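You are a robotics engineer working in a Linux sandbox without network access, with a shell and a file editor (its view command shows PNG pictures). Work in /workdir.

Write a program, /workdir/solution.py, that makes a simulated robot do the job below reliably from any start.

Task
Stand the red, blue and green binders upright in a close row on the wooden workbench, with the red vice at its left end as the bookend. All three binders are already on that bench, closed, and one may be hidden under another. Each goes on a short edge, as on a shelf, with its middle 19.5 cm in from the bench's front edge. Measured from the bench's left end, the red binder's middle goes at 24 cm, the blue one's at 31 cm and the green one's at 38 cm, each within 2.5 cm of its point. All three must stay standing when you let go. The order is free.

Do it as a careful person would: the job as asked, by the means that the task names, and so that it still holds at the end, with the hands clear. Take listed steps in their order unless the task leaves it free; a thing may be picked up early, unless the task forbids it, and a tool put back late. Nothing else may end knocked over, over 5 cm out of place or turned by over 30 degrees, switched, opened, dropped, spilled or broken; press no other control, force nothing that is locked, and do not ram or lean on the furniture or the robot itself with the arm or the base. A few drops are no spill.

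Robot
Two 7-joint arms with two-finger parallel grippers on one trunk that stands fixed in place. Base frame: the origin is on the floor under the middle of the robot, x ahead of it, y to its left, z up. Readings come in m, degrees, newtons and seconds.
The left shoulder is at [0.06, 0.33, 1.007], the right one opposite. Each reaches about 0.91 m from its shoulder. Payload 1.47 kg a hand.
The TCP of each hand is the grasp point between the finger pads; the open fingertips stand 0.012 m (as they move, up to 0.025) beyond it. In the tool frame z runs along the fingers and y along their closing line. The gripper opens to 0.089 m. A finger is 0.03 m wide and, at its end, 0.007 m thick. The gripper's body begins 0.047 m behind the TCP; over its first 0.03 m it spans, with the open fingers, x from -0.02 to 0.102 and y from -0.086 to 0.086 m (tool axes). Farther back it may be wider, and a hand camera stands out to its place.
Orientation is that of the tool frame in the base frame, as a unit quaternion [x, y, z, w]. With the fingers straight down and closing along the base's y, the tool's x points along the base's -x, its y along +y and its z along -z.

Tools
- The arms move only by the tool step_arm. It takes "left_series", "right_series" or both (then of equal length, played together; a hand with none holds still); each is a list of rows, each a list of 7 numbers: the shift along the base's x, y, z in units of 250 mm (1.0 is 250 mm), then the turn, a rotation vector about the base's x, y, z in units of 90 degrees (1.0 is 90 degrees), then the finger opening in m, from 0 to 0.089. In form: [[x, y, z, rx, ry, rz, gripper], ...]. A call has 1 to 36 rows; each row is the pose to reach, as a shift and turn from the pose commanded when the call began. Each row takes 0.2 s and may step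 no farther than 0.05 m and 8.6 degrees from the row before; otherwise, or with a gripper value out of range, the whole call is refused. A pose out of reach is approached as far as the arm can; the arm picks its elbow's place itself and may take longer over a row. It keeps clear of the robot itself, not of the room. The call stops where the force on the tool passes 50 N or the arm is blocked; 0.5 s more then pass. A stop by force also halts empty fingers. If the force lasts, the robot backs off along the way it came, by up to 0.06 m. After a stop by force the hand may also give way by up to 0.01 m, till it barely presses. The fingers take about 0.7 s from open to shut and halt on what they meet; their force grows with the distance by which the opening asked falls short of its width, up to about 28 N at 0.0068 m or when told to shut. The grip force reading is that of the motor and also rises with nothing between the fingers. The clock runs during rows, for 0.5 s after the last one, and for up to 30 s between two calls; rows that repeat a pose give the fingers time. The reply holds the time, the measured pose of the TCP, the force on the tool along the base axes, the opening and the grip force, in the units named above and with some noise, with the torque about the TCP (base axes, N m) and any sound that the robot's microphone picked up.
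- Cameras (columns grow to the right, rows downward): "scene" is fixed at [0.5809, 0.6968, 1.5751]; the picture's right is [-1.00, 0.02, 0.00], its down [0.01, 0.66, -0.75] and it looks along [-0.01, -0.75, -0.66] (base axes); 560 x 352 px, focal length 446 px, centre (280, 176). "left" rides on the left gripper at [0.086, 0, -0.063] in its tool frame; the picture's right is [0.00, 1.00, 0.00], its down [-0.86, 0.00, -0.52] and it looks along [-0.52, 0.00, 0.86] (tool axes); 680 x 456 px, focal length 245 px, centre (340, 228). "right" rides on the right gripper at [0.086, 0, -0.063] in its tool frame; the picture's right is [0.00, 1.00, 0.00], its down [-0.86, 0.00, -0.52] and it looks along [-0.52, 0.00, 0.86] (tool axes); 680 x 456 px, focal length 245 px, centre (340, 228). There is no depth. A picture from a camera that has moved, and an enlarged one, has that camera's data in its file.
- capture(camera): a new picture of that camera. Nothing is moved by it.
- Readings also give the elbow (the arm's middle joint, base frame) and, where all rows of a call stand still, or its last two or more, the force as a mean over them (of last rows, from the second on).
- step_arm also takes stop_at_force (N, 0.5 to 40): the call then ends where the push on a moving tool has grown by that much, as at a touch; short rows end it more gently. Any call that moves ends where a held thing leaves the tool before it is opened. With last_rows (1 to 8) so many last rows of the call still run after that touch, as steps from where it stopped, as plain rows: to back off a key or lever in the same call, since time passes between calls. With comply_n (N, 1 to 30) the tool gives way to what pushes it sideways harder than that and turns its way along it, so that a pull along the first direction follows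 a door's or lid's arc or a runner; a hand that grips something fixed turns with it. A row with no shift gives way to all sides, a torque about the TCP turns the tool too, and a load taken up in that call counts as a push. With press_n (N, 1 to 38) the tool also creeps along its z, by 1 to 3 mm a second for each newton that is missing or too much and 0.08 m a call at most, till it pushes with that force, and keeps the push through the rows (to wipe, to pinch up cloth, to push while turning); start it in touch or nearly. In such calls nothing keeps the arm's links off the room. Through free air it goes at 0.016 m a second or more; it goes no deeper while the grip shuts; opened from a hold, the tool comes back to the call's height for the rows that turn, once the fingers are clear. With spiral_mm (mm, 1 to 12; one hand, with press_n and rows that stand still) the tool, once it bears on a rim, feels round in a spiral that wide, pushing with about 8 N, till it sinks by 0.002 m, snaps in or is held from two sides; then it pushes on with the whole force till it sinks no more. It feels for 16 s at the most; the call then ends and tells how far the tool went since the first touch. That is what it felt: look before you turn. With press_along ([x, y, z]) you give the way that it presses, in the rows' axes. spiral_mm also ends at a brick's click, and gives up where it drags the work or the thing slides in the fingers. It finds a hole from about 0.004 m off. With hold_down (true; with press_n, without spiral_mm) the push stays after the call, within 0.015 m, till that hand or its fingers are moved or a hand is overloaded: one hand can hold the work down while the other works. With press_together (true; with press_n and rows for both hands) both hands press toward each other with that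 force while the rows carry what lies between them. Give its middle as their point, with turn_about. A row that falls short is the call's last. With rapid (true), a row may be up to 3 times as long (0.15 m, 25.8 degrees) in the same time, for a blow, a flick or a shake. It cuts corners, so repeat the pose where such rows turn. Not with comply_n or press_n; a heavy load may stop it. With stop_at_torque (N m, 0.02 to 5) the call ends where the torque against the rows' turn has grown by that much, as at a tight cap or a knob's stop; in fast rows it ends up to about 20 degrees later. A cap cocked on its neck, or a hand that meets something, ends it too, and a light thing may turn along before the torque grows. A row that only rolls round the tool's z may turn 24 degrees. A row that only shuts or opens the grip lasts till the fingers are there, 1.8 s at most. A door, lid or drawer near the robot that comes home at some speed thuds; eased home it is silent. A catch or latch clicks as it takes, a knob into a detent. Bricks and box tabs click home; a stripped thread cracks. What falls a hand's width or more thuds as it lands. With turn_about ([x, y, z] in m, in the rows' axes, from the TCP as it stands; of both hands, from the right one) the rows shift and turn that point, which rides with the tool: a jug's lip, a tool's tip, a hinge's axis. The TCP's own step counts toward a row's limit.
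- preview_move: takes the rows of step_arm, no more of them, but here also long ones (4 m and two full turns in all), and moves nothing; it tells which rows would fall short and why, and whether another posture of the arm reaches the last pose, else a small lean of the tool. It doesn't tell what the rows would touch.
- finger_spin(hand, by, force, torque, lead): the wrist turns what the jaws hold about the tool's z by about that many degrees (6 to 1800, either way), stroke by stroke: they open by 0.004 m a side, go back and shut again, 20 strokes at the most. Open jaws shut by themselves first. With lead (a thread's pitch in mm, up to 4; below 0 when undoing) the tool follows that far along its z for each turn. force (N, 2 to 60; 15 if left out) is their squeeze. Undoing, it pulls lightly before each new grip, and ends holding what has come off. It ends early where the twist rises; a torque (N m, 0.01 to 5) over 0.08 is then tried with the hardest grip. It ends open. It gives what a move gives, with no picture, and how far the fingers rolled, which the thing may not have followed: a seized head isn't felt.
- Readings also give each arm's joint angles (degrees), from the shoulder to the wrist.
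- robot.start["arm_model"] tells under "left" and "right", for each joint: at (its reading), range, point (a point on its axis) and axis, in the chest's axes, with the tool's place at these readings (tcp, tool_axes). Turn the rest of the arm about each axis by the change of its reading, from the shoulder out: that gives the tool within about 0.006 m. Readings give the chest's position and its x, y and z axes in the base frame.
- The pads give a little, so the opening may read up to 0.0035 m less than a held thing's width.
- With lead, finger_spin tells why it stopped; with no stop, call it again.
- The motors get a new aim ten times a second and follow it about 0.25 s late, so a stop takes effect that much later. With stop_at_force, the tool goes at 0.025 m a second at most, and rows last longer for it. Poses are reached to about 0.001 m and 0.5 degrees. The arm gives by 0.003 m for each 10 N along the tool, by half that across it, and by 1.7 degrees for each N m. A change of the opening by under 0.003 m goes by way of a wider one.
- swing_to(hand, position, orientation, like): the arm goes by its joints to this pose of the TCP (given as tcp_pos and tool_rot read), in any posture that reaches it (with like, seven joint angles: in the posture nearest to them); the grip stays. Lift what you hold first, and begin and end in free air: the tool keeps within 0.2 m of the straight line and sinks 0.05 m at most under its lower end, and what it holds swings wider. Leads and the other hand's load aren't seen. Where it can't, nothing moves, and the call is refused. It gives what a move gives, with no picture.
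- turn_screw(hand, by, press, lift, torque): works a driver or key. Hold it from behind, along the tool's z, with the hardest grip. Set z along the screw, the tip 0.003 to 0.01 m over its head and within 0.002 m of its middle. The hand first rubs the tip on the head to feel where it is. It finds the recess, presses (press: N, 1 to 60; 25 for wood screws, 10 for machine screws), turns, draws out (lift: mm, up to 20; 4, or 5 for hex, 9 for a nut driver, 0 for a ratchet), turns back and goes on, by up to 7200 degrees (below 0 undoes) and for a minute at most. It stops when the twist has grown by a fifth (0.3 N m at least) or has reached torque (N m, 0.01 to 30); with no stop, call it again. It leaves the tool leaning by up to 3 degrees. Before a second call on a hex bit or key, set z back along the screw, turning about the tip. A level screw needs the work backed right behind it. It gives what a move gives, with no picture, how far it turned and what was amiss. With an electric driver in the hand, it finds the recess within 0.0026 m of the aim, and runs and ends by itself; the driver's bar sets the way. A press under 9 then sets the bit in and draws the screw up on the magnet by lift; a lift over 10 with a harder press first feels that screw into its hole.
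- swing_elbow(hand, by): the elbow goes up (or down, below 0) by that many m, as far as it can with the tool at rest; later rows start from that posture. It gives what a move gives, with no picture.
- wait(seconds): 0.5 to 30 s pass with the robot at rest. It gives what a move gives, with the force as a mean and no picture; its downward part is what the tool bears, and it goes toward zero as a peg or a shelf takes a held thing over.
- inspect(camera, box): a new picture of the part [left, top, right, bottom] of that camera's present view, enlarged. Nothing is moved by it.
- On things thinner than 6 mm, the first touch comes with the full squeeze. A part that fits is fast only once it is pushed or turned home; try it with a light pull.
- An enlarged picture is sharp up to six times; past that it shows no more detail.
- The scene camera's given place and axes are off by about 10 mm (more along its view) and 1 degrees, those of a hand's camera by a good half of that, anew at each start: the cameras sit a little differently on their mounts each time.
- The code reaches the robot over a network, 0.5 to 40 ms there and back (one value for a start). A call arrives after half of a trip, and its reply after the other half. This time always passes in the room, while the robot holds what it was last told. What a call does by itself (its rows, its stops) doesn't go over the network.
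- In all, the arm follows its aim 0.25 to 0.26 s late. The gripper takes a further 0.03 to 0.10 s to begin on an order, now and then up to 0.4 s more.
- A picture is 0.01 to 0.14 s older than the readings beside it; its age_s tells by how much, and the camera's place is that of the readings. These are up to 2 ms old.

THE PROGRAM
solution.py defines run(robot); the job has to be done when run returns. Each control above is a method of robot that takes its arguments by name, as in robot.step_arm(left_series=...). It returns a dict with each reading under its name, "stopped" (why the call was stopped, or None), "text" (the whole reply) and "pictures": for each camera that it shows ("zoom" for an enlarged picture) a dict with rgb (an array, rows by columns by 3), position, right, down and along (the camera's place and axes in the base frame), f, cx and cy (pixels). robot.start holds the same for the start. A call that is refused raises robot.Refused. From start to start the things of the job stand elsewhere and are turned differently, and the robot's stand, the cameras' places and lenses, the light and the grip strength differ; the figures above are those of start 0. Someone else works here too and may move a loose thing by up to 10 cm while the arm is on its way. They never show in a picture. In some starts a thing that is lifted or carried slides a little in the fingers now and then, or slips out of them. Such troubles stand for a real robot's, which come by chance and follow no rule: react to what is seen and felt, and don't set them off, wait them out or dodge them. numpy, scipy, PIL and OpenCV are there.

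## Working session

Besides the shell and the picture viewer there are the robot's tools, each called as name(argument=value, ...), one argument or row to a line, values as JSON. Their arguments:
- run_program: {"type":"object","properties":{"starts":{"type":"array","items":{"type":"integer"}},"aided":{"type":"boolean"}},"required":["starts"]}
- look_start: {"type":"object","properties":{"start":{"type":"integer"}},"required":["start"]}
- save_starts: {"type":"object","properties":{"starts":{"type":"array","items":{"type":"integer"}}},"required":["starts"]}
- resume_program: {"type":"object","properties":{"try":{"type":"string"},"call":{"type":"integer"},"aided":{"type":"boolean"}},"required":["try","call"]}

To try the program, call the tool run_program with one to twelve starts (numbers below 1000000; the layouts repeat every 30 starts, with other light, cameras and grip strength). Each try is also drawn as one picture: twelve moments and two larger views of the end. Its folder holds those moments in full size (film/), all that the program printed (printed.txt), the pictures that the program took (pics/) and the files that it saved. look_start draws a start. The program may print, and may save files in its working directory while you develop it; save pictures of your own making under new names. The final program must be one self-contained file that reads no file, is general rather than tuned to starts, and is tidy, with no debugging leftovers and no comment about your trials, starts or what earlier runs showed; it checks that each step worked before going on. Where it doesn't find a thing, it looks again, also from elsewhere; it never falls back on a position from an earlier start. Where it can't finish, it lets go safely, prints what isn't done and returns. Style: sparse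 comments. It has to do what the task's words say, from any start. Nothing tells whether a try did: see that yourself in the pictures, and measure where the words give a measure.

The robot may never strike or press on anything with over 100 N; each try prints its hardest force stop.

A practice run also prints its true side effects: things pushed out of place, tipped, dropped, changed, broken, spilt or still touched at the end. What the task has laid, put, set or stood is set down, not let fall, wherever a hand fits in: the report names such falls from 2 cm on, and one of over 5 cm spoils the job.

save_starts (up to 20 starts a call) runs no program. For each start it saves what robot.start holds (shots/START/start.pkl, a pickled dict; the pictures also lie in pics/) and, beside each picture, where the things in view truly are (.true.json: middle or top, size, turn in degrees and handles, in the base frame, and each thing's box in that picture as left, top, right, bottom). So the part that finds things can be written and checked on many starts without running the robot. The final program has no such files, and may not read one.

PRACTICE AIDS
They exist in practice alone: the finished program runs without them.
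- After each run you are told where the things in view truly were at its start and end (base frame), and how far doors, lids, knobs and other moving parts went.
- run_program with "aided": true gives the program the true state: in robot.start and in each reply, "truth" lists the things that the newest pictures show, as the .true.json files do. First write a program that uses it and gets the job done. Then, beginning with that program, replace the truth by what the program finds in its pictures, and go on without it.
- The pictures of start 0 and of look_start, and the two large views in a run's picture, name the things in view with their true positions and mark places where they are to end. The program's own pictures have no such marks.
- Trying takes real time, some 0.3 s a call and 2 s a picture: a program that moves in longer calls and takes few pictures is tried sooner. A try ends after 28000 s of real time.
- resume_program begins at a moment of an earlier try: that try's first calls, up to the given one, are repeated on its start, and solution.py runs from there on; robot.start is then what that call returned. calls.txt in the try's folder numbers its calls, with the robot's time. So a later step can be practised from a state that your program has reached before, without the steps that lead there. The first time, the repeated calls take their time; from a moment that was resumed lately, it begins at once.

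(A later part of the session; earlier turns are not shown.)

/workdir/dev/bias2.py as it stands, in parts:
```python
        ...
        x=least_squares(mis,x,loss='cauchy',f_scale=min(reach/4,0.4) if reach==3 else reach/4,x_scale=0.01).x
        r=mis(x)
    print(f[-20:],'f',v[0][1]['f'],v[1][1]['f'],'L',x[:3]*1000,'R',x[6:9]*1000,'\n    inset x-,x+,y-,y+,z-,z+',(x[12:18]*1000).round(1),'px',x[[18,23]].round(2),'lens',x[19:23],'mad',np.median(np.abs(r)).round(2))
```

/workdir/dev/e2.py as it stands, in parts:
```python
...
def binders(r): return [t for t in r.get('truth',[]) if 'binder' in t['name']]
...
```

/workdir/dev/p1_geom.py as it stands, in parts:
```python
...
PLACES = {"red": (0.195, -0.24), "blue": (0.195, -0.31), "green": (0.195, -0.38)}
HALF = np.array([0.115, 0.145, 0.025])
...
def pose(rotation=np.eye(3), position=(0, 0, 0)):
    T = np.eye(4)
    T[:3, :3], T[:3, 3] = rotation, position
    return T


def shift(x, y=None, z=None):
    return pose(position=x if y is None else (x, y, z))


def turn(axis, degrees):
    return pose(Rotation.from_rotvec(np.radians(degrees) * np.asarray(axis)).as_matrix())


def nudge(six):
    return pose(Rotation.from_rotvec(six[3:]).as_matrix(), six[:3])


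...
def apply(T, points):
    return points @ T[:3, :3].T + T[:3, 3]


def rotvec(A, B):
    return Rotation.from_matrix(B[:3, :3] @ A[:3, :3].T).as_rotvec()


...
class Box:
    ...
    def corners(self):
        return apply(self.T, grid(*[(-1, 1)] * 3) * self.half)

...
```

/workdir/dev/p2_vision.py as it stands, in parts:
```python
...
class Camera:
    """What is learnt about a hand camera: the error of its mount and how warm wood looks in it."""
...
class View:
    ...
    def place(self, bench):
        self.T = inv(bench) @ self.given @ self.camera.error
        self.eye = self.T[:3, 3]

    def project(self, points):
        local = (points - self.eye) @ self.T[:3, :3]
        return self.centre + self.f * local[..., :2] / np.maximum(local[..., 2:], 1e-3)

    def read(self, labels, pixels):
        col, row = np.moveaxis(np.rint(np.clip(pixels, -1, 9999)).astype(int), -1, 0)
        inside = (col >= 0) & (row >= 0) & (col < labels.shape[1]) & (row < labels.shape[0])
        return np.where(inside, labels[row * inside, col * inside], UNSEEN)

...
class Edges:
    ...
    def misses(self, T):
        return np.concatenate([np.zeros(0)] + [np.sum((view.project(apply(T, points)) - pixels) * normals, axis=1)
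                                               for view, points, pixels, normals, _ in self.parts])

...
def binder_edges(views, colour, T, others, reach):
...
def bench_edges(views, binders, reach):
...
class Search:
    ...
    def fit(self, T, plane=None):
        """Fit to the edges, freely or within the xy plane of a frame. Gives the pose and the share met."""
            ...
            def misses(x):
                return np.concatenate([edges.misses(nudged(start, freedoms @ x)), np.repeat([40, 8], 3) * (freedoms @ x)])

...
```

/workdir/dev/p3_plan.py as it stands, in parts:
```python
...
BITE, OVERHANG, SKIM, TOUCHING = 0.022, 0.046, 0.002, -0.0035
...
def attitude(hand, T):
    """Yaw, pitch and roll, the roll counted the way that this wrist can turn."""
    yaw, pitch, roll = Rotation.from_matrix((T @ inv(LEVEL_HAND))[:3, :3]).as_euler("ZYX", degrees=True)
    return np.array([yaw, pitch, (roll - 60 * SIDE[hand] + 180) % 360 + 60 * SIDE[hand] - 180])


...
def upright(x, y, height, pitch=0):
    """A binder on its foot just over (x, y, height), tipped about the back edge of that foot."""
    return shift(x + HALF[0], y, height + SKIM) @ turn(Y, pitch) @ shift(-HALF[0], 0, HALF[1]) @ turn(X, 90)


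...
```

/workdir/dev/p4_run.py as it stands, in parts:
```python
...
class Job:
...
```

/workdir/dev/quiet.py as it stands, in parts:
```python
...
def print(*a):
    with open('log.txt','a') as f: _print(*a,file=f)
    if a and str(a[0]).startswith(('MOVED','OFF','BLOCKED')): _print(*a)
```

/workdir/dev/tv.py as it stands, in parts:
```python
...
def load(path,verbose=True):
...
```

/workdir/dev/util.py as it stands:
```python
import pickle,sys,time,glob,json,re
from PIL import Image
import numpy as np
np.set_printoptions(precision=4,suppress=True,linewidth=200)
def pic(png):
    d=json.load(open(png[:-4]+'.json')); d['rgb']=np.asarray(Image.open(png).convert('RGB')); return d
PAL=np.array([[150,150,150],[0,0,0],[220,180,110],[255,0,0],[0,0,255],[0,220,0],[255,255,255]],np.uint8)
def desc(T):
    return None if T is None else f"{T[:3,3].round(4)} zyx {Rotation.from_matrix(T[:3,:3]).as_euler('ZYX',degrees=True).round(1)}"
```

```bash
cd /workdir && cat > dev/dbg.py <<'E'


import pickle, time
np.set_printoptions(precision=3, suppress=True, linewidth=220)
def log(*a):
    with open('log.txt', 'a') as f: print(*a, file=f)
def desc(T):
    return None if T is None else f"{(T[:3,3]*1000).round().astype(int)} {Rotation.from_matrix(T[:3,:3]).as_euler('ZYX',degrees=True).round().astype(int)}"
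TRUTH = {}
def note(r):
    if 'truth' in r:
        for t in r['truth']:
            if t['name'] == 'fitting bench top': TRUTH['origin'] = np.array(t['top']) + (-0.325, 0.75, 0)
        TRUTH['b'] = [t for t in r['truth'] if 'binder' in t['name']]
def vs_truth(T):
    if 'origin' not in TRUTH or not TRUTH['b']: return ''
    e = min((T[:3, 3] - (np.array(t['centre']) - TRUTH['origin']) for t in TRUTH['b']), key=norm)
    return f"err {(e*1000).round().astype(int)}"
class Spy:
    def __init__(s, robot): s.r = robot; s.start = robot.start; s.Refused = robot.Refused; note(robot.start); s.n = 0; s.pics = []
    def __getattr__(s, name):
        def call(**kw):
            s.n += 1
            try: r = getattr(s.r, name)(**kw)
            except s.Refused as e:
                log(s.n, name, 'REFUSED', e); raise
            if name == 'capture': note(r); s.pics.append((kw['camera'], s.n))
            elif name == 'preview_move': log(s.n, '  preview', list(kw)[0], r['text'][:150])
            else:
                h = kw.get('hand') or list(kw)[0].split('_')[0]
                T = inv(JOB[0].rig.bench) @ pose(Rotation.from_quat(r[h + '_tool_rot']).as_matrix(), r[h + '_tcp_pos'])
                extra = [k for k in r['text'].split('\n') if not k.startswith(('left_', 'right_', 't:', 'chest', 'stopped', 'left joints allow', 'right joints allow'))]
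                log(s.n, ' ', name[:5], h[0], r['t'], (T[:3, 3] * 1000).round().astype(int), attitude(h, T).round().astype(int), 'F', r[h + '_ft_force'], 'w', r[h + '_grip_width'],
                    'q', np.round(r[h + '_joint angles']).astype(int), (r['stopped'] or '')[:70], extra or '')
            return r
        return call
JOB = []
_init = Job.__init__
def init(self, robot): JOB.append(self); _init(self, Spy(robot))
Job.__init__ = init
def wrap(cls, name, after):
    f = getattr(cls, name)
    def g(self, *a, **k):
        t = time.process_time(); r = f(self, *a, **k); after(self, a, r, time.process_time() - t); return r
    setattr(cls, name, g)
def _state(self):
    pickle.dump((self.rig.bench, {h: (c.error, c.wood) for h, c in self.rig.cameras.items()}), open('calib.pkl', 'wb'))
wrap(Job, 'find_workplace', lambda s, a, r, t: (_state(s), log('BENCH', desc(s.rig.bench), (s.rig.bench[:3, 3] - TRUTH.get('origin', 0)).round(4), round(t, 1))))
wrap(Job, 'refresh', lambda s, a, r, t: log('REFRESH', a[1], round(t, 1), ' | '.join(f"{c}{'' if c in r else '?'} {desc(T)} {vs_truth(T)}" for c, T in s.binders.items())))
wrap(Search, 'track', lambda s, a, r, t: log('TRACK', s.colour, 'exp', desc(a[0]), 'got', desc(r), '' if r is None else (vs_truth(r), round(s.fit(r, r)[1], 2)), round(t, 1)))
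wrap(Job, 'choose', lambda s, a, r, t: log('PLAN', r and (type(r).__name__, r.colour, r.hand, attitude(r.hand, r.entry).round(), getattr(r, 'opening', '')), round(t, 1)))
E
cat > dev/build.sh <<'E'
#!/bin/sh
cd /workdir/dev
cat p1_geom.py p2_vision.py p3_plan.py p4_run.py "$@" > ../solution.py
cd .. && python3 -c "import solution" && wc -l solution.py
E
chmod +x dev/build.sh; dev/build.sh dbg.py
```

```text
1056 solution.py
```

run_program(
  starts=[0,22],
  aided=true,
)

```text
start 0: the program ran to its end; ended at 275 s after 116 calls; force stops 0; side effects: none; picture: runs/011_start0/film.png
truly, at the start (base frame, m): report binder middle [0.65, 0.18, 0.925], turned 26.0 degrees; fitting bench top top [0.905, -0.25, 0.9], turned -90.0 degrees; report binder middle [0.64, -0.105, 0.975], turned 50.0 degrees; report binder middle [0.65, -0.115, 0.925], turned 20.0 degrees; vice screw bar middle [0.5, 0.41, 0.946], turned to -0.0 degrees (shut 0.0, open 200.0); vice jaw middle [0.574, 0.41, 0.97], slid to -0.0 (shut 0.0, open 0.08)
truly, at the end (base frame, m): report binder middle [0.774, 0.264, 1.045], turned 90.0 degrees; fitting bench top top [0.905, -0.25, 0.9], turned -90.0 degrees; report binder middle [0.776, 0.194, 1.045], turned 90.0 degrees; report binder middle [0.777, 0.123, 1.045], turned 90.0 degrees; vice jaw middle [0.574, 0.41, 0.97], slid to -0.0 (shut 0.0, open 0.08); vice screw bar middle [0.5, 0.41, 0.946], turned to -0.0 degrees (shut 0.0, open 200.0)
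truly, parts that move: vice screw bar turns from 0 (shut) to 200 (open) degrees: -0 at the start, -0 to -0 on the way, -0 at the end; vice jaw slides from 0 (shut) to 80 (open) mm: -0 at the start, -0 to -0 on the way, -0 at the end
Not done: the red binder is not seen standing in its place.
Not done: the blue binder is not seen standing in its place.

start 22: the program ran to its end; ended at 154 s after 70 calls; force stops 0; side effects: none; picture: runs/011_start22/film.png
truly, at the start (base frame, m): report binder middle [0.55, 0.08, 0.925], turned 26.0 degrees; fitting bench top top [0.805, -0.35, 0.9], turned -90.0 degrees; report binder middle [0.54, -0.205, 0.975], turned 50.0 degrees; report binder middle [0.55, -0.215, 0.925], turned 20.0 degrees; vice screw bar middle [0.4, 0.31, 0.946], turned to -0.0 degrees (shut 0.0, open 200.0); vice jaw middle [0.474, 0.31, 0.97], slid to -0.0 (shut 0.0, open 0.08)
truly, at the end (base frame, m): report binder middle [0.676, 0.163, 1.045], turned 90.0 degrees; fitting bench top top [0.805, -0.35, 0.9], turned -90.0 degrees; report binder middle [0.5, -0.205, 0.975], turned -3.0 degrees; report binder middle [0.55, -0.215, 0.925], turned -2.0 degrees; vice jaw middle [0.474, 0.31, 0.97], slid to -0.0 (shut 0.0, open 0.08); vice screw bar middle [0.4, 0.31, 0.946], turned to -0.0 degrees (shut 0.0, open 200.0)
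truly, parts that move: vice screw bar turns from 0 (shut) to 200 (open) degrees: -0 at the start, -0 to -0 on the way, -0 at the end; vice jaw slides from 0 (shut) to 80 (open) mm: -0 at the start, -0 to -0 on the way, -0 at the end
blue binder: the red one has been moved
Not done: the red binder is not seen standing in its place.
Not done: the blue binder is not seen standing in its place.
Not done: the green binder is not seen standing in its place.
```

```bash
cd /workdir && grep -v "^[0-9]* *step_\|^[0-9]* *swing" runs/011_start0/log.txt | cut -c1-210; echo; grep -v "^[0-9]* *step_\|^[0-9]* *swing" runs/011_start22/log.txt | cut -c1-210 | tail -14
```

```text
BENCH [580 503 900] [0 0 0] [0.    0.003 0.   ] 8.5
REFRESH True 3.1 red [  71 -322   25] [0 0 0] err [ 1 -2  0] | blue [  60 -610   75] [0 0 0] err [ 0 -5  0] | green? [  60 -610   25] [0 0 0] err [-10   5   0]
19   preview right_series every row is in reach
PLAN ('Carry', 'red', 'right', array([  0.,   0., -90.]), 0.089) 0.1
REFRESH False 0.2 red [  71 -322   25] [0 0 0] err [ 1 -2  0] | blue [  61 -608   75] [0 0 0] err [ 1 -3  0] | green? [  60 -610   25] [0 0 0] err [-10   5   0]
TRACK red exp [  70 -322   24] [0 0 0] got [  71 -322   24] [0 0 0] ('err [ 1 -2 -1]', np.float64(0.94)) 0.0
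TRACK red exp [  73 -321  147] [ 0  0 90] got [  72 -321  153] [ 0  1 90] ('err [ 0 -3  7]', np.float64(0.92)) 0.1
TRACK red exp [ 195 -241  148] [ 0  0 90] got [ 195 -241  154] [ 0  1 90] ('err [ 0 -3  7]', np.float64(0.5)) 0.1
REFRESH True 5.4 red? [ 195 -240  147] [ 0  0 90] err [ 1 -3  2] | blue [  61 -610   75] [0 0 0] err [ 0 -5  0] | green? [  60 -610   25] [0 0 0] err [-10   5   0]
REFRESH True 1.5 red? [ 195 -240  147] [ 0  0 90] err [ 1 -3  2] | blue [  60 -609   75] [0 0 0] err [-1 -4  0] | green? [  60 -610   25] [0 0 0] err [-10   5   0]
REFRESH True 3.0 red? [ 195 -240  147] [ 0  0 90] err [ 1 -3  2] | blue [  59 -611   75] [0 0 0] err [-2 -6  0] | green? [  60 -610   25] [0 0 0] err [-10   5   0]
44   preview right_series every row is in reach
PLAN ('Push', 'blue', 'right', array([-0., 65.,  0.]), '') 3.0
REFRESH False 0.2 red? [ 195 -240  147] [ 0  0 90] err [ 1 -3  2] | blue [  62 -608   75] [0 0 0] err [ 1 -3  0] | green? [  60 -610   25] [0 0 0] err [-10   5   0]
REFRESH True 3.1 red? [ 195 -240  147] [ 0  0 90] err [ 1 -3  2] | blue [  18 -609   75] [-1  0  0] err [ 1 -4  0] | green [  70 -619   25] [0 0 0] err [ 0 -4  0]
REFRESH True 1.1 red? [ 195 -240  147] [ 0  0 90] err [ 1 -3  2] | blue [  16 -609   75] [0 0 0] err [-1 -4  0] | green [  69 -618   25] [0 0 0] err [-1 -3  0]
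REFRESH True 2.0 red? [ 195 -240  147] [ 0  0 90] err [ 1 -3  2] | blue [  15 -611   75] [-1  0  0] err [-2 -6  0] | green [  68 -621   25] [0 0 0] err [-2 -6  0]
61   preview left_series left hand would fall short: row 10, 11, 12, 16 (row 10: joint 7 at its end (1 is at the shoulder); short by 0.003 m and 21.0 degrees; another posture 
62   preview left_series every row is in reach
PLAN ('Carry', 'blue', 'left', array([-16.,   0., -90.]), 0.089) 1.5
REFRESH False 1.9 red? [ 195 -240  147] [ 0  0 90] err [ 1 -3  2] | blue [  17 -611   75] [-1  0  0] err [ 0 -6  0] | green [  69 -619   25] [0 0 0] err [-1 -4  0]
TRACK blue exp [  15 -612   76] [-1  0  0] got [  18 -611   76] [-1  0  0] ('err [ 0 -6  0]', np.float64(0.8)) 0.0
TRACK blue exp [  92 -611  231] [ 0 25 90] got [  93 -611  239] [ 0 26 90] ('err [-2 -2  5]', np.float64(0.9)) 0.0
TRACK blue exp [ 121 -401  189] [ 0 25 90] got None  0.4
TRACK blue exp [  54 -401  150] [ 0 -1 90] got None  0.4
TRACK blue exp [ 192 -309  149] [ 0  0 90] got None  0.2
REFRESH True 6.6 red? [ 195 -240  147] [ 0  0 90] err [ 1 -4  2] | blue? [ 192 -309  149] [ 0  0 90] err [-4 -3  4] | green [  71 -619   25] [0 0 0] err [ 1 -4  0]
REFRESH True 2.0 red? [ 195 -240  147] [ 0  0 90] err [ 1 -4  2] | blue [ 199 -315  145] [ 0  0 90] err [ 3 -9  0] | green [  70 -618   25] [0 0 0] err [ 0 -3  0]
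REFRESH True 4.5 red [ 251 -179  122] [-105   81  -20] err [ 57  57 -23] | blue [ 229 -282   94] [ 72 -80  23] err [ 33  24 -51] | green [  68 -621   25] [0 0 0] err [-2 -6  0]
91   preview left_series every row is in reach
PLAN ('Carry', 'green', 'left', array([-0.,  0., 90.]), 0.089) 0.1
REFRESH False 2.2 red? [ 251 -179  122] [-105   81  -20] err [ 57  57 -23] | blue? [ 229 -282   94] [ 72 -80  23] err [ 33  24 -51] | green [  70 -619   25] [0 0 0] err [ 0 -4  0]
TRACK green exp [  69 -620   25] [0 0 0] got [  70 -619   25] [0 0 0] ('err [ 0 -4  0]', np.float64(0.94)) 0.0
TRACK green exp [  68 -619  146] [ 0  0 90] got [  68 -619  154] [ 0  1 90] ('err [-1 -2  7]', np.float64(0.79)) 0.0
TRACK green exp [ 194 -380  151] [ 0  0 90] got [ 195 -380  150] [ 0  0 90] ('err [-1 -3  5]', np.float64(0.9)) 0.0
REFRESH True 9.2 red? [ 251 -179  122] [-105   81  -20] err [ 57  57 -23] | blue? [ 229 -282   94] [ 72 -80  23] err [ 33  24 -51] | green? [ 194 -380  151] [ 0  0 90] err [-3 -3  6]
REFRESH True 6.6 red [ 220 -195  161] [-178   36   97] err [26 41 16] | blue? [ 229 -282   94] [ 72 -80  23] err [ 33  24 -51] | green [ 198 -388  145] [ 0  0 90] err [  1 -11   0]
REFRESH True 5.9 red? [ 220 -195  161] [-178   36   97] err [26 41 16] | blue? [ 229 -282   94] [ 72 -80  23] err [ 33  24 -51] | green [ 198 -376  145] [-1  0 90] err [1 1 0]
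PLAN None 0.0

REFRESH True 1.7 red? [ 197 -239  148] [ 1  0 90] err [ 1 -2  3] | blue [  60 -611   75] [0 0 0] err [ 0 -4  0] | green? [  61 -609   25] [0 0 0] err [-9  6  0]
REFRESH True 3.1 red [ 233 -156   87] [-16 -12   2] err [ 37  81 -58] | blue [  59 -612   75] [0 0 0] err [-1 -5  0] | green? [  61 -609   25] [0 0 0] err [-9  6  0]
43   preview right_series every row is in reach
PLAN ('Push', 'blue', 'right', array([-0., 65.,  0.]), '') 0.7
REFRESH False 2.8 red [ 201 -244  145] [ 1  0 90] err [ 5 -7  0] | blue [  61 -611   75] [0 0 0] err [ 1 -4  0] | green? [  61 -609   25] [0 0 0] err [-9  6  0]
REFRESH True 4.9 red? [ 201 -244  145] [ 1  0 90] err [ 5 -7  0] | blue [  61 -611   75] [0 0 0] err [ 1 -4  0] | green? [  61 -609   25] [0 0 0] err [-9  6  0]
REFRESH True 0.2 red [ 204 -241  145] [ 1  0 90] err [ 8 -4  0] | blue [  60 -611   75] [0 0 0] err [ 0 -4  0] | green? [  61 -609   25] [0 0 0] err [-9  6  0]
54   preview right_series every row is in reach
PLAN ('Push', 'blue', 'right', array([-0., 65.,  0.]), '') 0.6
REFRESH False 0.1 red [ 201 -244  145] [ 1  0 90] err [ 5 -7  0] | blue [  61 -610   75] [0 0 0] err [ 1 -3  0] | green? [  61 -609   25] [0 0 0] err [-9  6  0]
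REFRESH True 3.1 red? [ 204 -241  145] [ 1  0 90] err [ 8 -4  0] | blue [  21 -609   75] [-1  0  0] err [ 1 -4  0] | green [  70 -619   25] [0 0 0] err [ 0 -4  0]
REFRESH True 1.1 red? [ 204 -241  145] [ 1  0 90] err [ 8 -4  0] | blue [  20 -610   75] [-1  0  0] err [ 0 -5  0] | green [  69 -619   25] [0 0 0] err [-1 -4  0]
REFRESH True 2.0 red [ 232 -156   88] [-16 -11   2] err [ 36  81 -57] | blue [  19 -611   75] [-1  0  0] err [-1 -6  0] | green [  69 -621   25] [0 0 0] err [-1 -6  0]
PLAN None 0.4
```

```bash
cd /workdir && cat >> dev/util.py <<'E'
def run_views(run):
    bench,cs=pickle.load(open(f'/workdir/runs/{run}/calib.pkl','rb'))
    cams={}
    for h,(e,w) in cs.items():
        c=Camera.__new__(Camera); c.error,c.wood=e,w; cams[h]=c
    def get(n):
        f=glob.glob(f'/workdir/runs/{run}/pics/{n:03d}_*.png')[0]
        p=pic(f); v=View(cams[f.split('_')[-1][:-4]],p); v.place(bench); v.rgb=p['rgb']; return v
    return get,[int(f.split('/')[-1][:3]) for f in sorted(glob.glob(f'/workdir/runs/{run}/pics/*.png')) if '/000_' not in f]
def draw(v,B,scale=1,labels=False,wire=True):
    im=cv2.resize((PAL[v.labels] if labels else v.rgb).copy(),None,fx=scale,fy=scale,interpolation=cv2.INTER_NEAREST if labels else cv2.INTER_CUBIC)
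    P=lambda p:tuple(int(x) for x in np.rint(np.clip((p+0.5)*scale-0.5,-5000,5000)))
    for c,T in B.items():
        q=v.project(Box(T).corners())
        if wire:
          for i in range(8):
            for k in (1,2,4):
                if not i&k: cv2.line(im,P(q[i]),P(q[i|k]),(255,255,0),1)
        e=binder_edges([v],c,T,[Box(t) for k,t in B.items() if k!=c],3)
        for _,pts,pix,n,run in e.parts:
            for p in pix: cv2.circle(im,P(p),1,(0,255,255),-1)
    return im
def stand(c): return shift(0,0,-SKIM)@upright(*PLACES[c],0)
E
cat > dev/t3.py <<'E'
exec(''.join(open('/workdir/dev/'+f).read() for f in('p1_geom.py','p2_vision.py','p3_plan.py','util.py')))
get,ns=run_views('011_start0'); print(ns)
B1={'red':stand('red'),'blue':shift(0.06,-0.607,0.075),'green':shift(0.07,-0.617,0.025)}
B3={c:stand(c) for c in PLACES}
a=[n for n in ns if n>30][:3]; z=ns[-4:]
print(a,z)
ims=[draw(get(n),B1) for n in a[:2]]+[draw(get(n),B3) for n in z]
Image.fromarray(np.vstack([np.hstack(ims[i:i+2]) for i in range(0,6,2)])).save('/workdir/pics/t3.png')
E
python3 dev/t3.py
```

```text
[2, 5, 8, 10, 13, 15, 18, 20, 21, 23, 27, 31, 34, 36, 47, 48, 51, 55, 61, 70, 71, 73, 77, 84, 88, 90, 94, 96, 98, 107, 108, 111, 114, 119, 123, 125, 129, 138, 139, 142, 145]
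[31, 34, 36] [138, 139, 142, 145]
```

View /workdir/pics/t3.png

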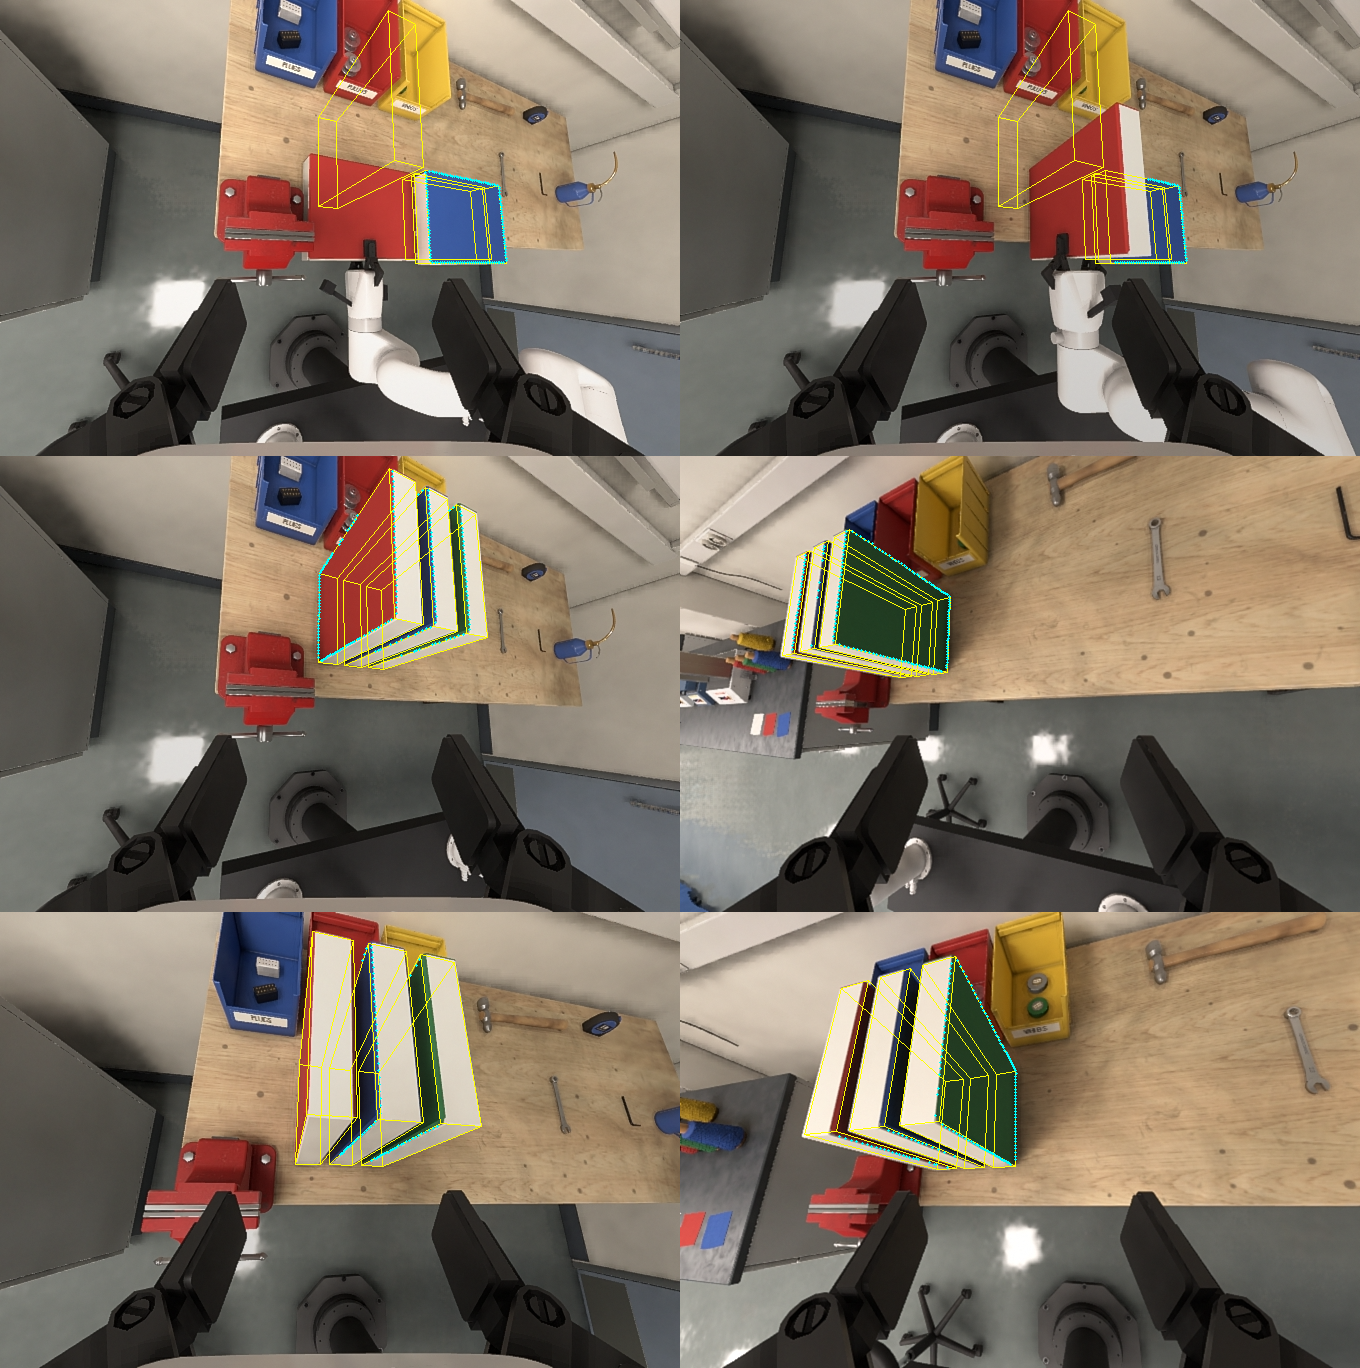

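```bash
cd /workdir && cat > dev/bias3.py <<'E'
exec(''.join(open('/workdir/dev/'+f).read() for f in('p1_geom.py','p2_vision.py','p3_plan.py','util.py')))
def job(run,bench,sets):
    get,ns=run_views(run)
    sets=[([get(n) for n in k],B) for k,B in sets]
    views=[v for k,B in sets for v in k]
    cams=list({id(v.camera):v.camera for v in views}.values())
    print('start',[c.error[:3,3]*1000 for c in cams])
    x=np.zeros(12+6+2)
    x[:12]=np.concatenate([np.r_[c.error[:3,3],rotvec(np.eye(4),c.error)] for c in cams])
    for reach in (9,6,6):
        for w in views: w.place(bench)
        rims=[bench_edges(k,[Box(T) for T in B.values()],reach) for k,B in sets]
        out=[(T,binder_edges(k,c,T,[Box(b) for o,b in B.items() if o!=c],reach)) for k,B in sets for c,T in B.items()]
        def mis(x,show=False):
            for cam,six in zip(cams,x[:12].reshape(2,6)): cam.error=nudge(six)
            for w in views: w.place(bench)
            r=[rim.misses(np.eye(4))-x[19] for rim in rims]
            ins=x[12:18].reshape(3,2); ins=np.array([ins[0],ins[1],[ins[2,1]]*2])
            for T,e in out:
                for view,pts,pix,nrm,run_ in e.parts:
                    p=pts.copy()
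                    for a in range(3):
                        p[:,a]+=np.where(np.isclose(pts[:,a],-HALF[a]),ins[a,0],0)-np.where(np.isclose(pts[:,a],HALF[a]),ins[a,1],0)
                    r.append(np.sum((view.project(apply(T,p))-pix)*nrm,axis=1)-x[18])
                    if show and len(p)>12 and T[2,3]>0.1: print('   ',view.eye.round(2),T[1,3].round(2),np.sign(pts[0])*(np.arange(3)!=run_),len(p),np.median(r[-1]).round(2),r[-1].std().round(2))
            return np.concatenate(r+[10*x[:18],0.1*x[18:]])
        x=least_squares(mis,x,loss='cauchy',f_scale=0.7,x_scale=0.01).x
    r=mis(x,True)
    print('L',x[:3]*1000,'R',x[6:9]*1000,'\n    inset x-,x+,y-,y+,_,z',(x[12:18]*1000).round(1),'px',x[18:].round(2),'mad',np.median(np.abs(r)).round(2))
up=lambda x,y: shift(x,y,0.145)@turn(X,90)
job('011_start0',shift(0.58,0.5,0.9),[([2,5,8,10,13,15,18,20,21,23],{'red':shift(0.07,-0.32,0.025),'blue':shift(0.06,-0.605,0.075)}),
   ([47,48,51,55],{'red':up(0.194,-0.237),'blue':shift(0.06,-0.605,0.075)}),
   ([138,139,142,145],{'red':up(0.194,-0.236),'blue':up(0.196,-0.306),'green':up(0.197,-0.377)})])
get,ns=run_views('011_start0')
v=get(47); im=draw(v,{'red':up(0.194,-0.237)},4)[0:950,1150:1850]; im2=draw(v,{},4,True)[0:950,1150:1850]
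Image.fromarray(np.hstack([im,im2])).save('/workdir/pics/t3.png')
E
python3 dev/bias3.py
```

```text
start [array([ 0.2998,  0.9553, -9.5329]), array([-3.1613,  5.679 , -6.01  ])]
    [-0.05 -0.02  0.53] -0.24 [-1. -0. -1.] 34 0.33 0.06
    [-0.05 -0.02  0.53] -0.24 [ 1. -0. -1.] 21 -0.45 1.96
    [-0.05 -0.02  0.53] -0.24 [-0. -1. -1.] 16 -0.52 0.07
    [-0.05 -0.02  0.53] -0.24 [-0.  1. -1.] 27 0.2 0.27
    [-0.05 -0.88  0.53] -0.24 [-1. -0.  1.] 35 -0.39 0.15
    [-0.05 -0.88  0.53] -0.24 [ 1. -0.  1.] 36 0.17 0.34
    [-0.05 -0.88  0.53] -0.24 [-0. -1.  1.] 28 0.51 0.15
    [-0.05 -0.88  0.53] -0.24 [-0.  1.  1.] 27 -0.17 0.11
    [-0.   -0.54  0.5 ] -0.24 [-1. -0.  1.] 35 -0.81 0.3
    [-0.   -0.54  0.5 ] -0.24 [ 1. -0.  1.] 36 -0.27 0.44
    [-0.   -0.54  0.5 ] -0.24 [-0. -1.  1.] 28 -0.37 0.17
    [-0.   -0.54  0.5 ] -0.24 [-0.  1.  1.] 27 -0.27 0.26
    [-0.05 -0.01  0.53] -0.24 [-1. -0. -1.] 34 0.49 0.11
    [-0.05 -0.01  0.53] -0.24 [ 1. -0. -1.] 20 -0.21 2.17
    [-0.05 -0.01  0.53] -0.24 [-0. -1. -1.] 16 -0.27 0.08
    [-0.05 -0.01  0.53] -0.24 [-0.  1. -1.] 27 -0.16 0.31
    [-0.05 -0.88  0.53] -0.24 [-0.  1.  1.] 27 -0.06 0.15
    [-0.   -0.55  0.5 ] -0.24 [-1. -0.  1.] 24 -0.93 0.13
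    [-0.   -0.55  0.5 ] -0.24 [-0.  1.  1.] 28 -0.08 0.36
    [-0.05 -0.01  0.53] -0.31 [-0.  1. -1.] 27 -0.01 0.15
    [-0.  -0.2  0.5] -0.31 [-1. -0. -1.] 23 -0.1 0.08
    [-0.  -0.2  0.5] -0.31 [-0.  1. -1.] 27 0.18 0.17
    [-0.   -0.55  0.5 ] -0.31 [-1. -0.  1.] 15 -0.2 0.19
    [-0.   -0.55  0.5 ] -0.31 [-0.  1.  1.] 28 -0.05 0.11
    [-0.05 -0.01  0.53] -0.38 [-0.  1. -1.] 27 -0.33 0.08
    [-0.05 -0.88  0.53] -0.38 [-1. -0.  1.] 35 -0.66 0.12
    [-0.05 -0.88  0.53] -0.38 [ 1. -0.  1.] 36 0.02 0.21
    [-0.05 -0.88  0.53] -0.38 [-0. -1.  1.] 27 -0.12 0.19
    [-0.05 -0.88  0.53] -0.38 [-0.  1.  1.] 27 0.05 0.06
    [-0.  -0.2  0.5] -0.38 [-1. -0. -1.] 27 -1.0 0.25
    [-0.  -0.2  0.5] -0.38 [-0.  1. -1.] 27 -0.6 0.09
    [-0.   -0.55  0.5 ] -0.38 [-1. -0.  1.] 34 -0.55 0.22
    [-0.   -0.55  0.5 ] -0.38 [ 1. -0.  1.] 35 -1.41 0.34
    [-0.   -0.55  0.5 ] -0.38 [-0. -1.  1.] 27 -1.44 0.13
    [-0.   -0.55  0.5 ] -0.38 [-0.  1.  1.] 27 0.5 0.09
L [-1.0466  0.3709 -3.8927] R [-2.3707  2.0415 -0.4673] 
    inset x-,x+,y-,y+,_,z [ 1.9  0.1 -1.3  0.7  0.   3.9] px [-0.1   0.03] mad 0.23
```

View /workdir/pics/t3.png

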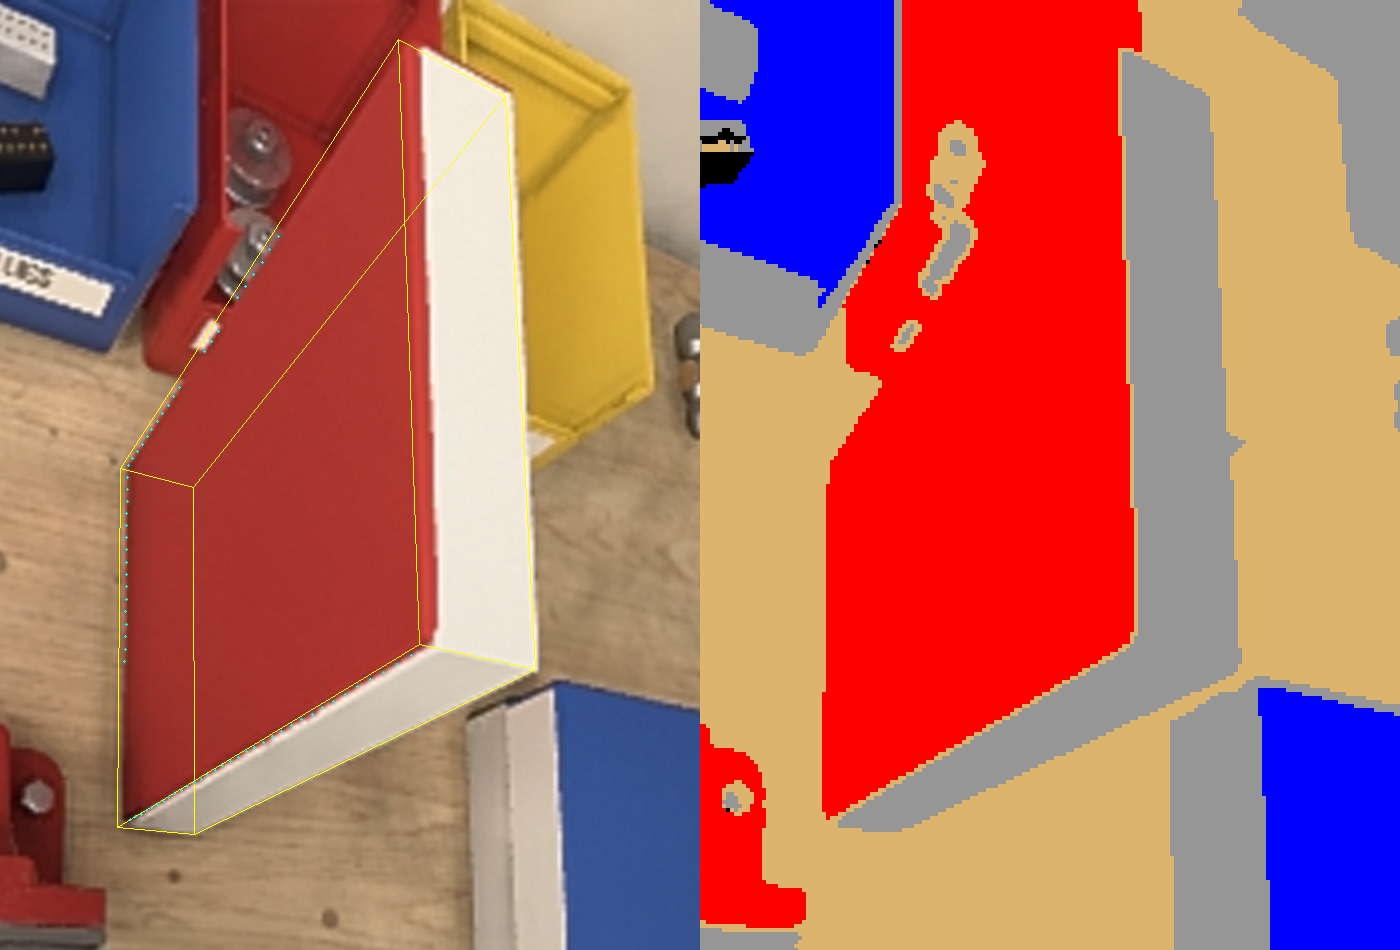

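```bash
cd /workdir && python3 - <<'E'
s=open('dev/bias3.py').read()
a=s.index("            ins=x[12:18]"); b=s.index("                    r.append")
s=s[:a]+'''            for T,e in out:
                for view,pts,pix,nrm,run_ in e.parts:
                    p=pts.copy(); sg=np.sign(pts[0])*(np.arange(3)!=run_)
                    if sg[0]<0: p-=sg*np.array([x[12],x[14],x[13]])
                    elif sg[1]>0: p-=sg*np.array([x[14],x[15],x[16]])
                    else: p-=sg*x[17]
'''+s[b:]
s=s.replace("inset x-,x+,y-,y+,_,z","fore x,z; side; head y,z; round").replace("r=mis(x,True)","r=mis(x)").replace("0.1*x[18:]","30*x[18:]")
s=s[:s.index("get,ns=run_views('011_start0')\nv=")]
s+='''
get,ns=run_views('011_start22'); print(ns)
job('011_start22',shift(0.48,0.4,0.9),[(ns[:10],{'red':shift(0.07,-0.32,0.025),'blue':shift(0.06,-0.605,0.075)}),
   (ns[13:17],{'red':up(0.196,-0.237),'blue':shift(0.06,-0.605,0.075)}),
   (ns[-4:],{'red':up(0.196,-0.237)})])
'''
open('dev/bias4.py','w').write(s)
E
python3 dev/bias4.py
```

```text
start [array([ 0.2998,  0.9553, -9.5329]), array([-3.1613,  5.679 , -6.01  ])]
L [-1.5229  1.127  -4.1103] R [-2.7392  2.665  -0.003 ] 
    fore x,z; side; head y,z; round [ 1.   5.  -6.9 -0.1  3.9  0.8] px [ 0.29 -0.01] mad 0.23
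[2, 5, 8, 10, 13, 15, 18, 20, 21, 23, 27, 31, 34, 36, 45, 46, 49, 53, 59, 64, 65, 68, 73, 82, 83, 85, 89]
start [array([-3.7007, -2.2951, -8.4213]), array([-4.7277, -2.5252, -5.7433])]
L [-3.3502 -0.3907 -2.1723] R [-1.7062 -1.7259  2.8651] 
    fore x,z; side; head y,z; round [ 1.   3.5  1.6 -0.5  3.5  1.2] px [0.34 0.08] mad 0.21
```

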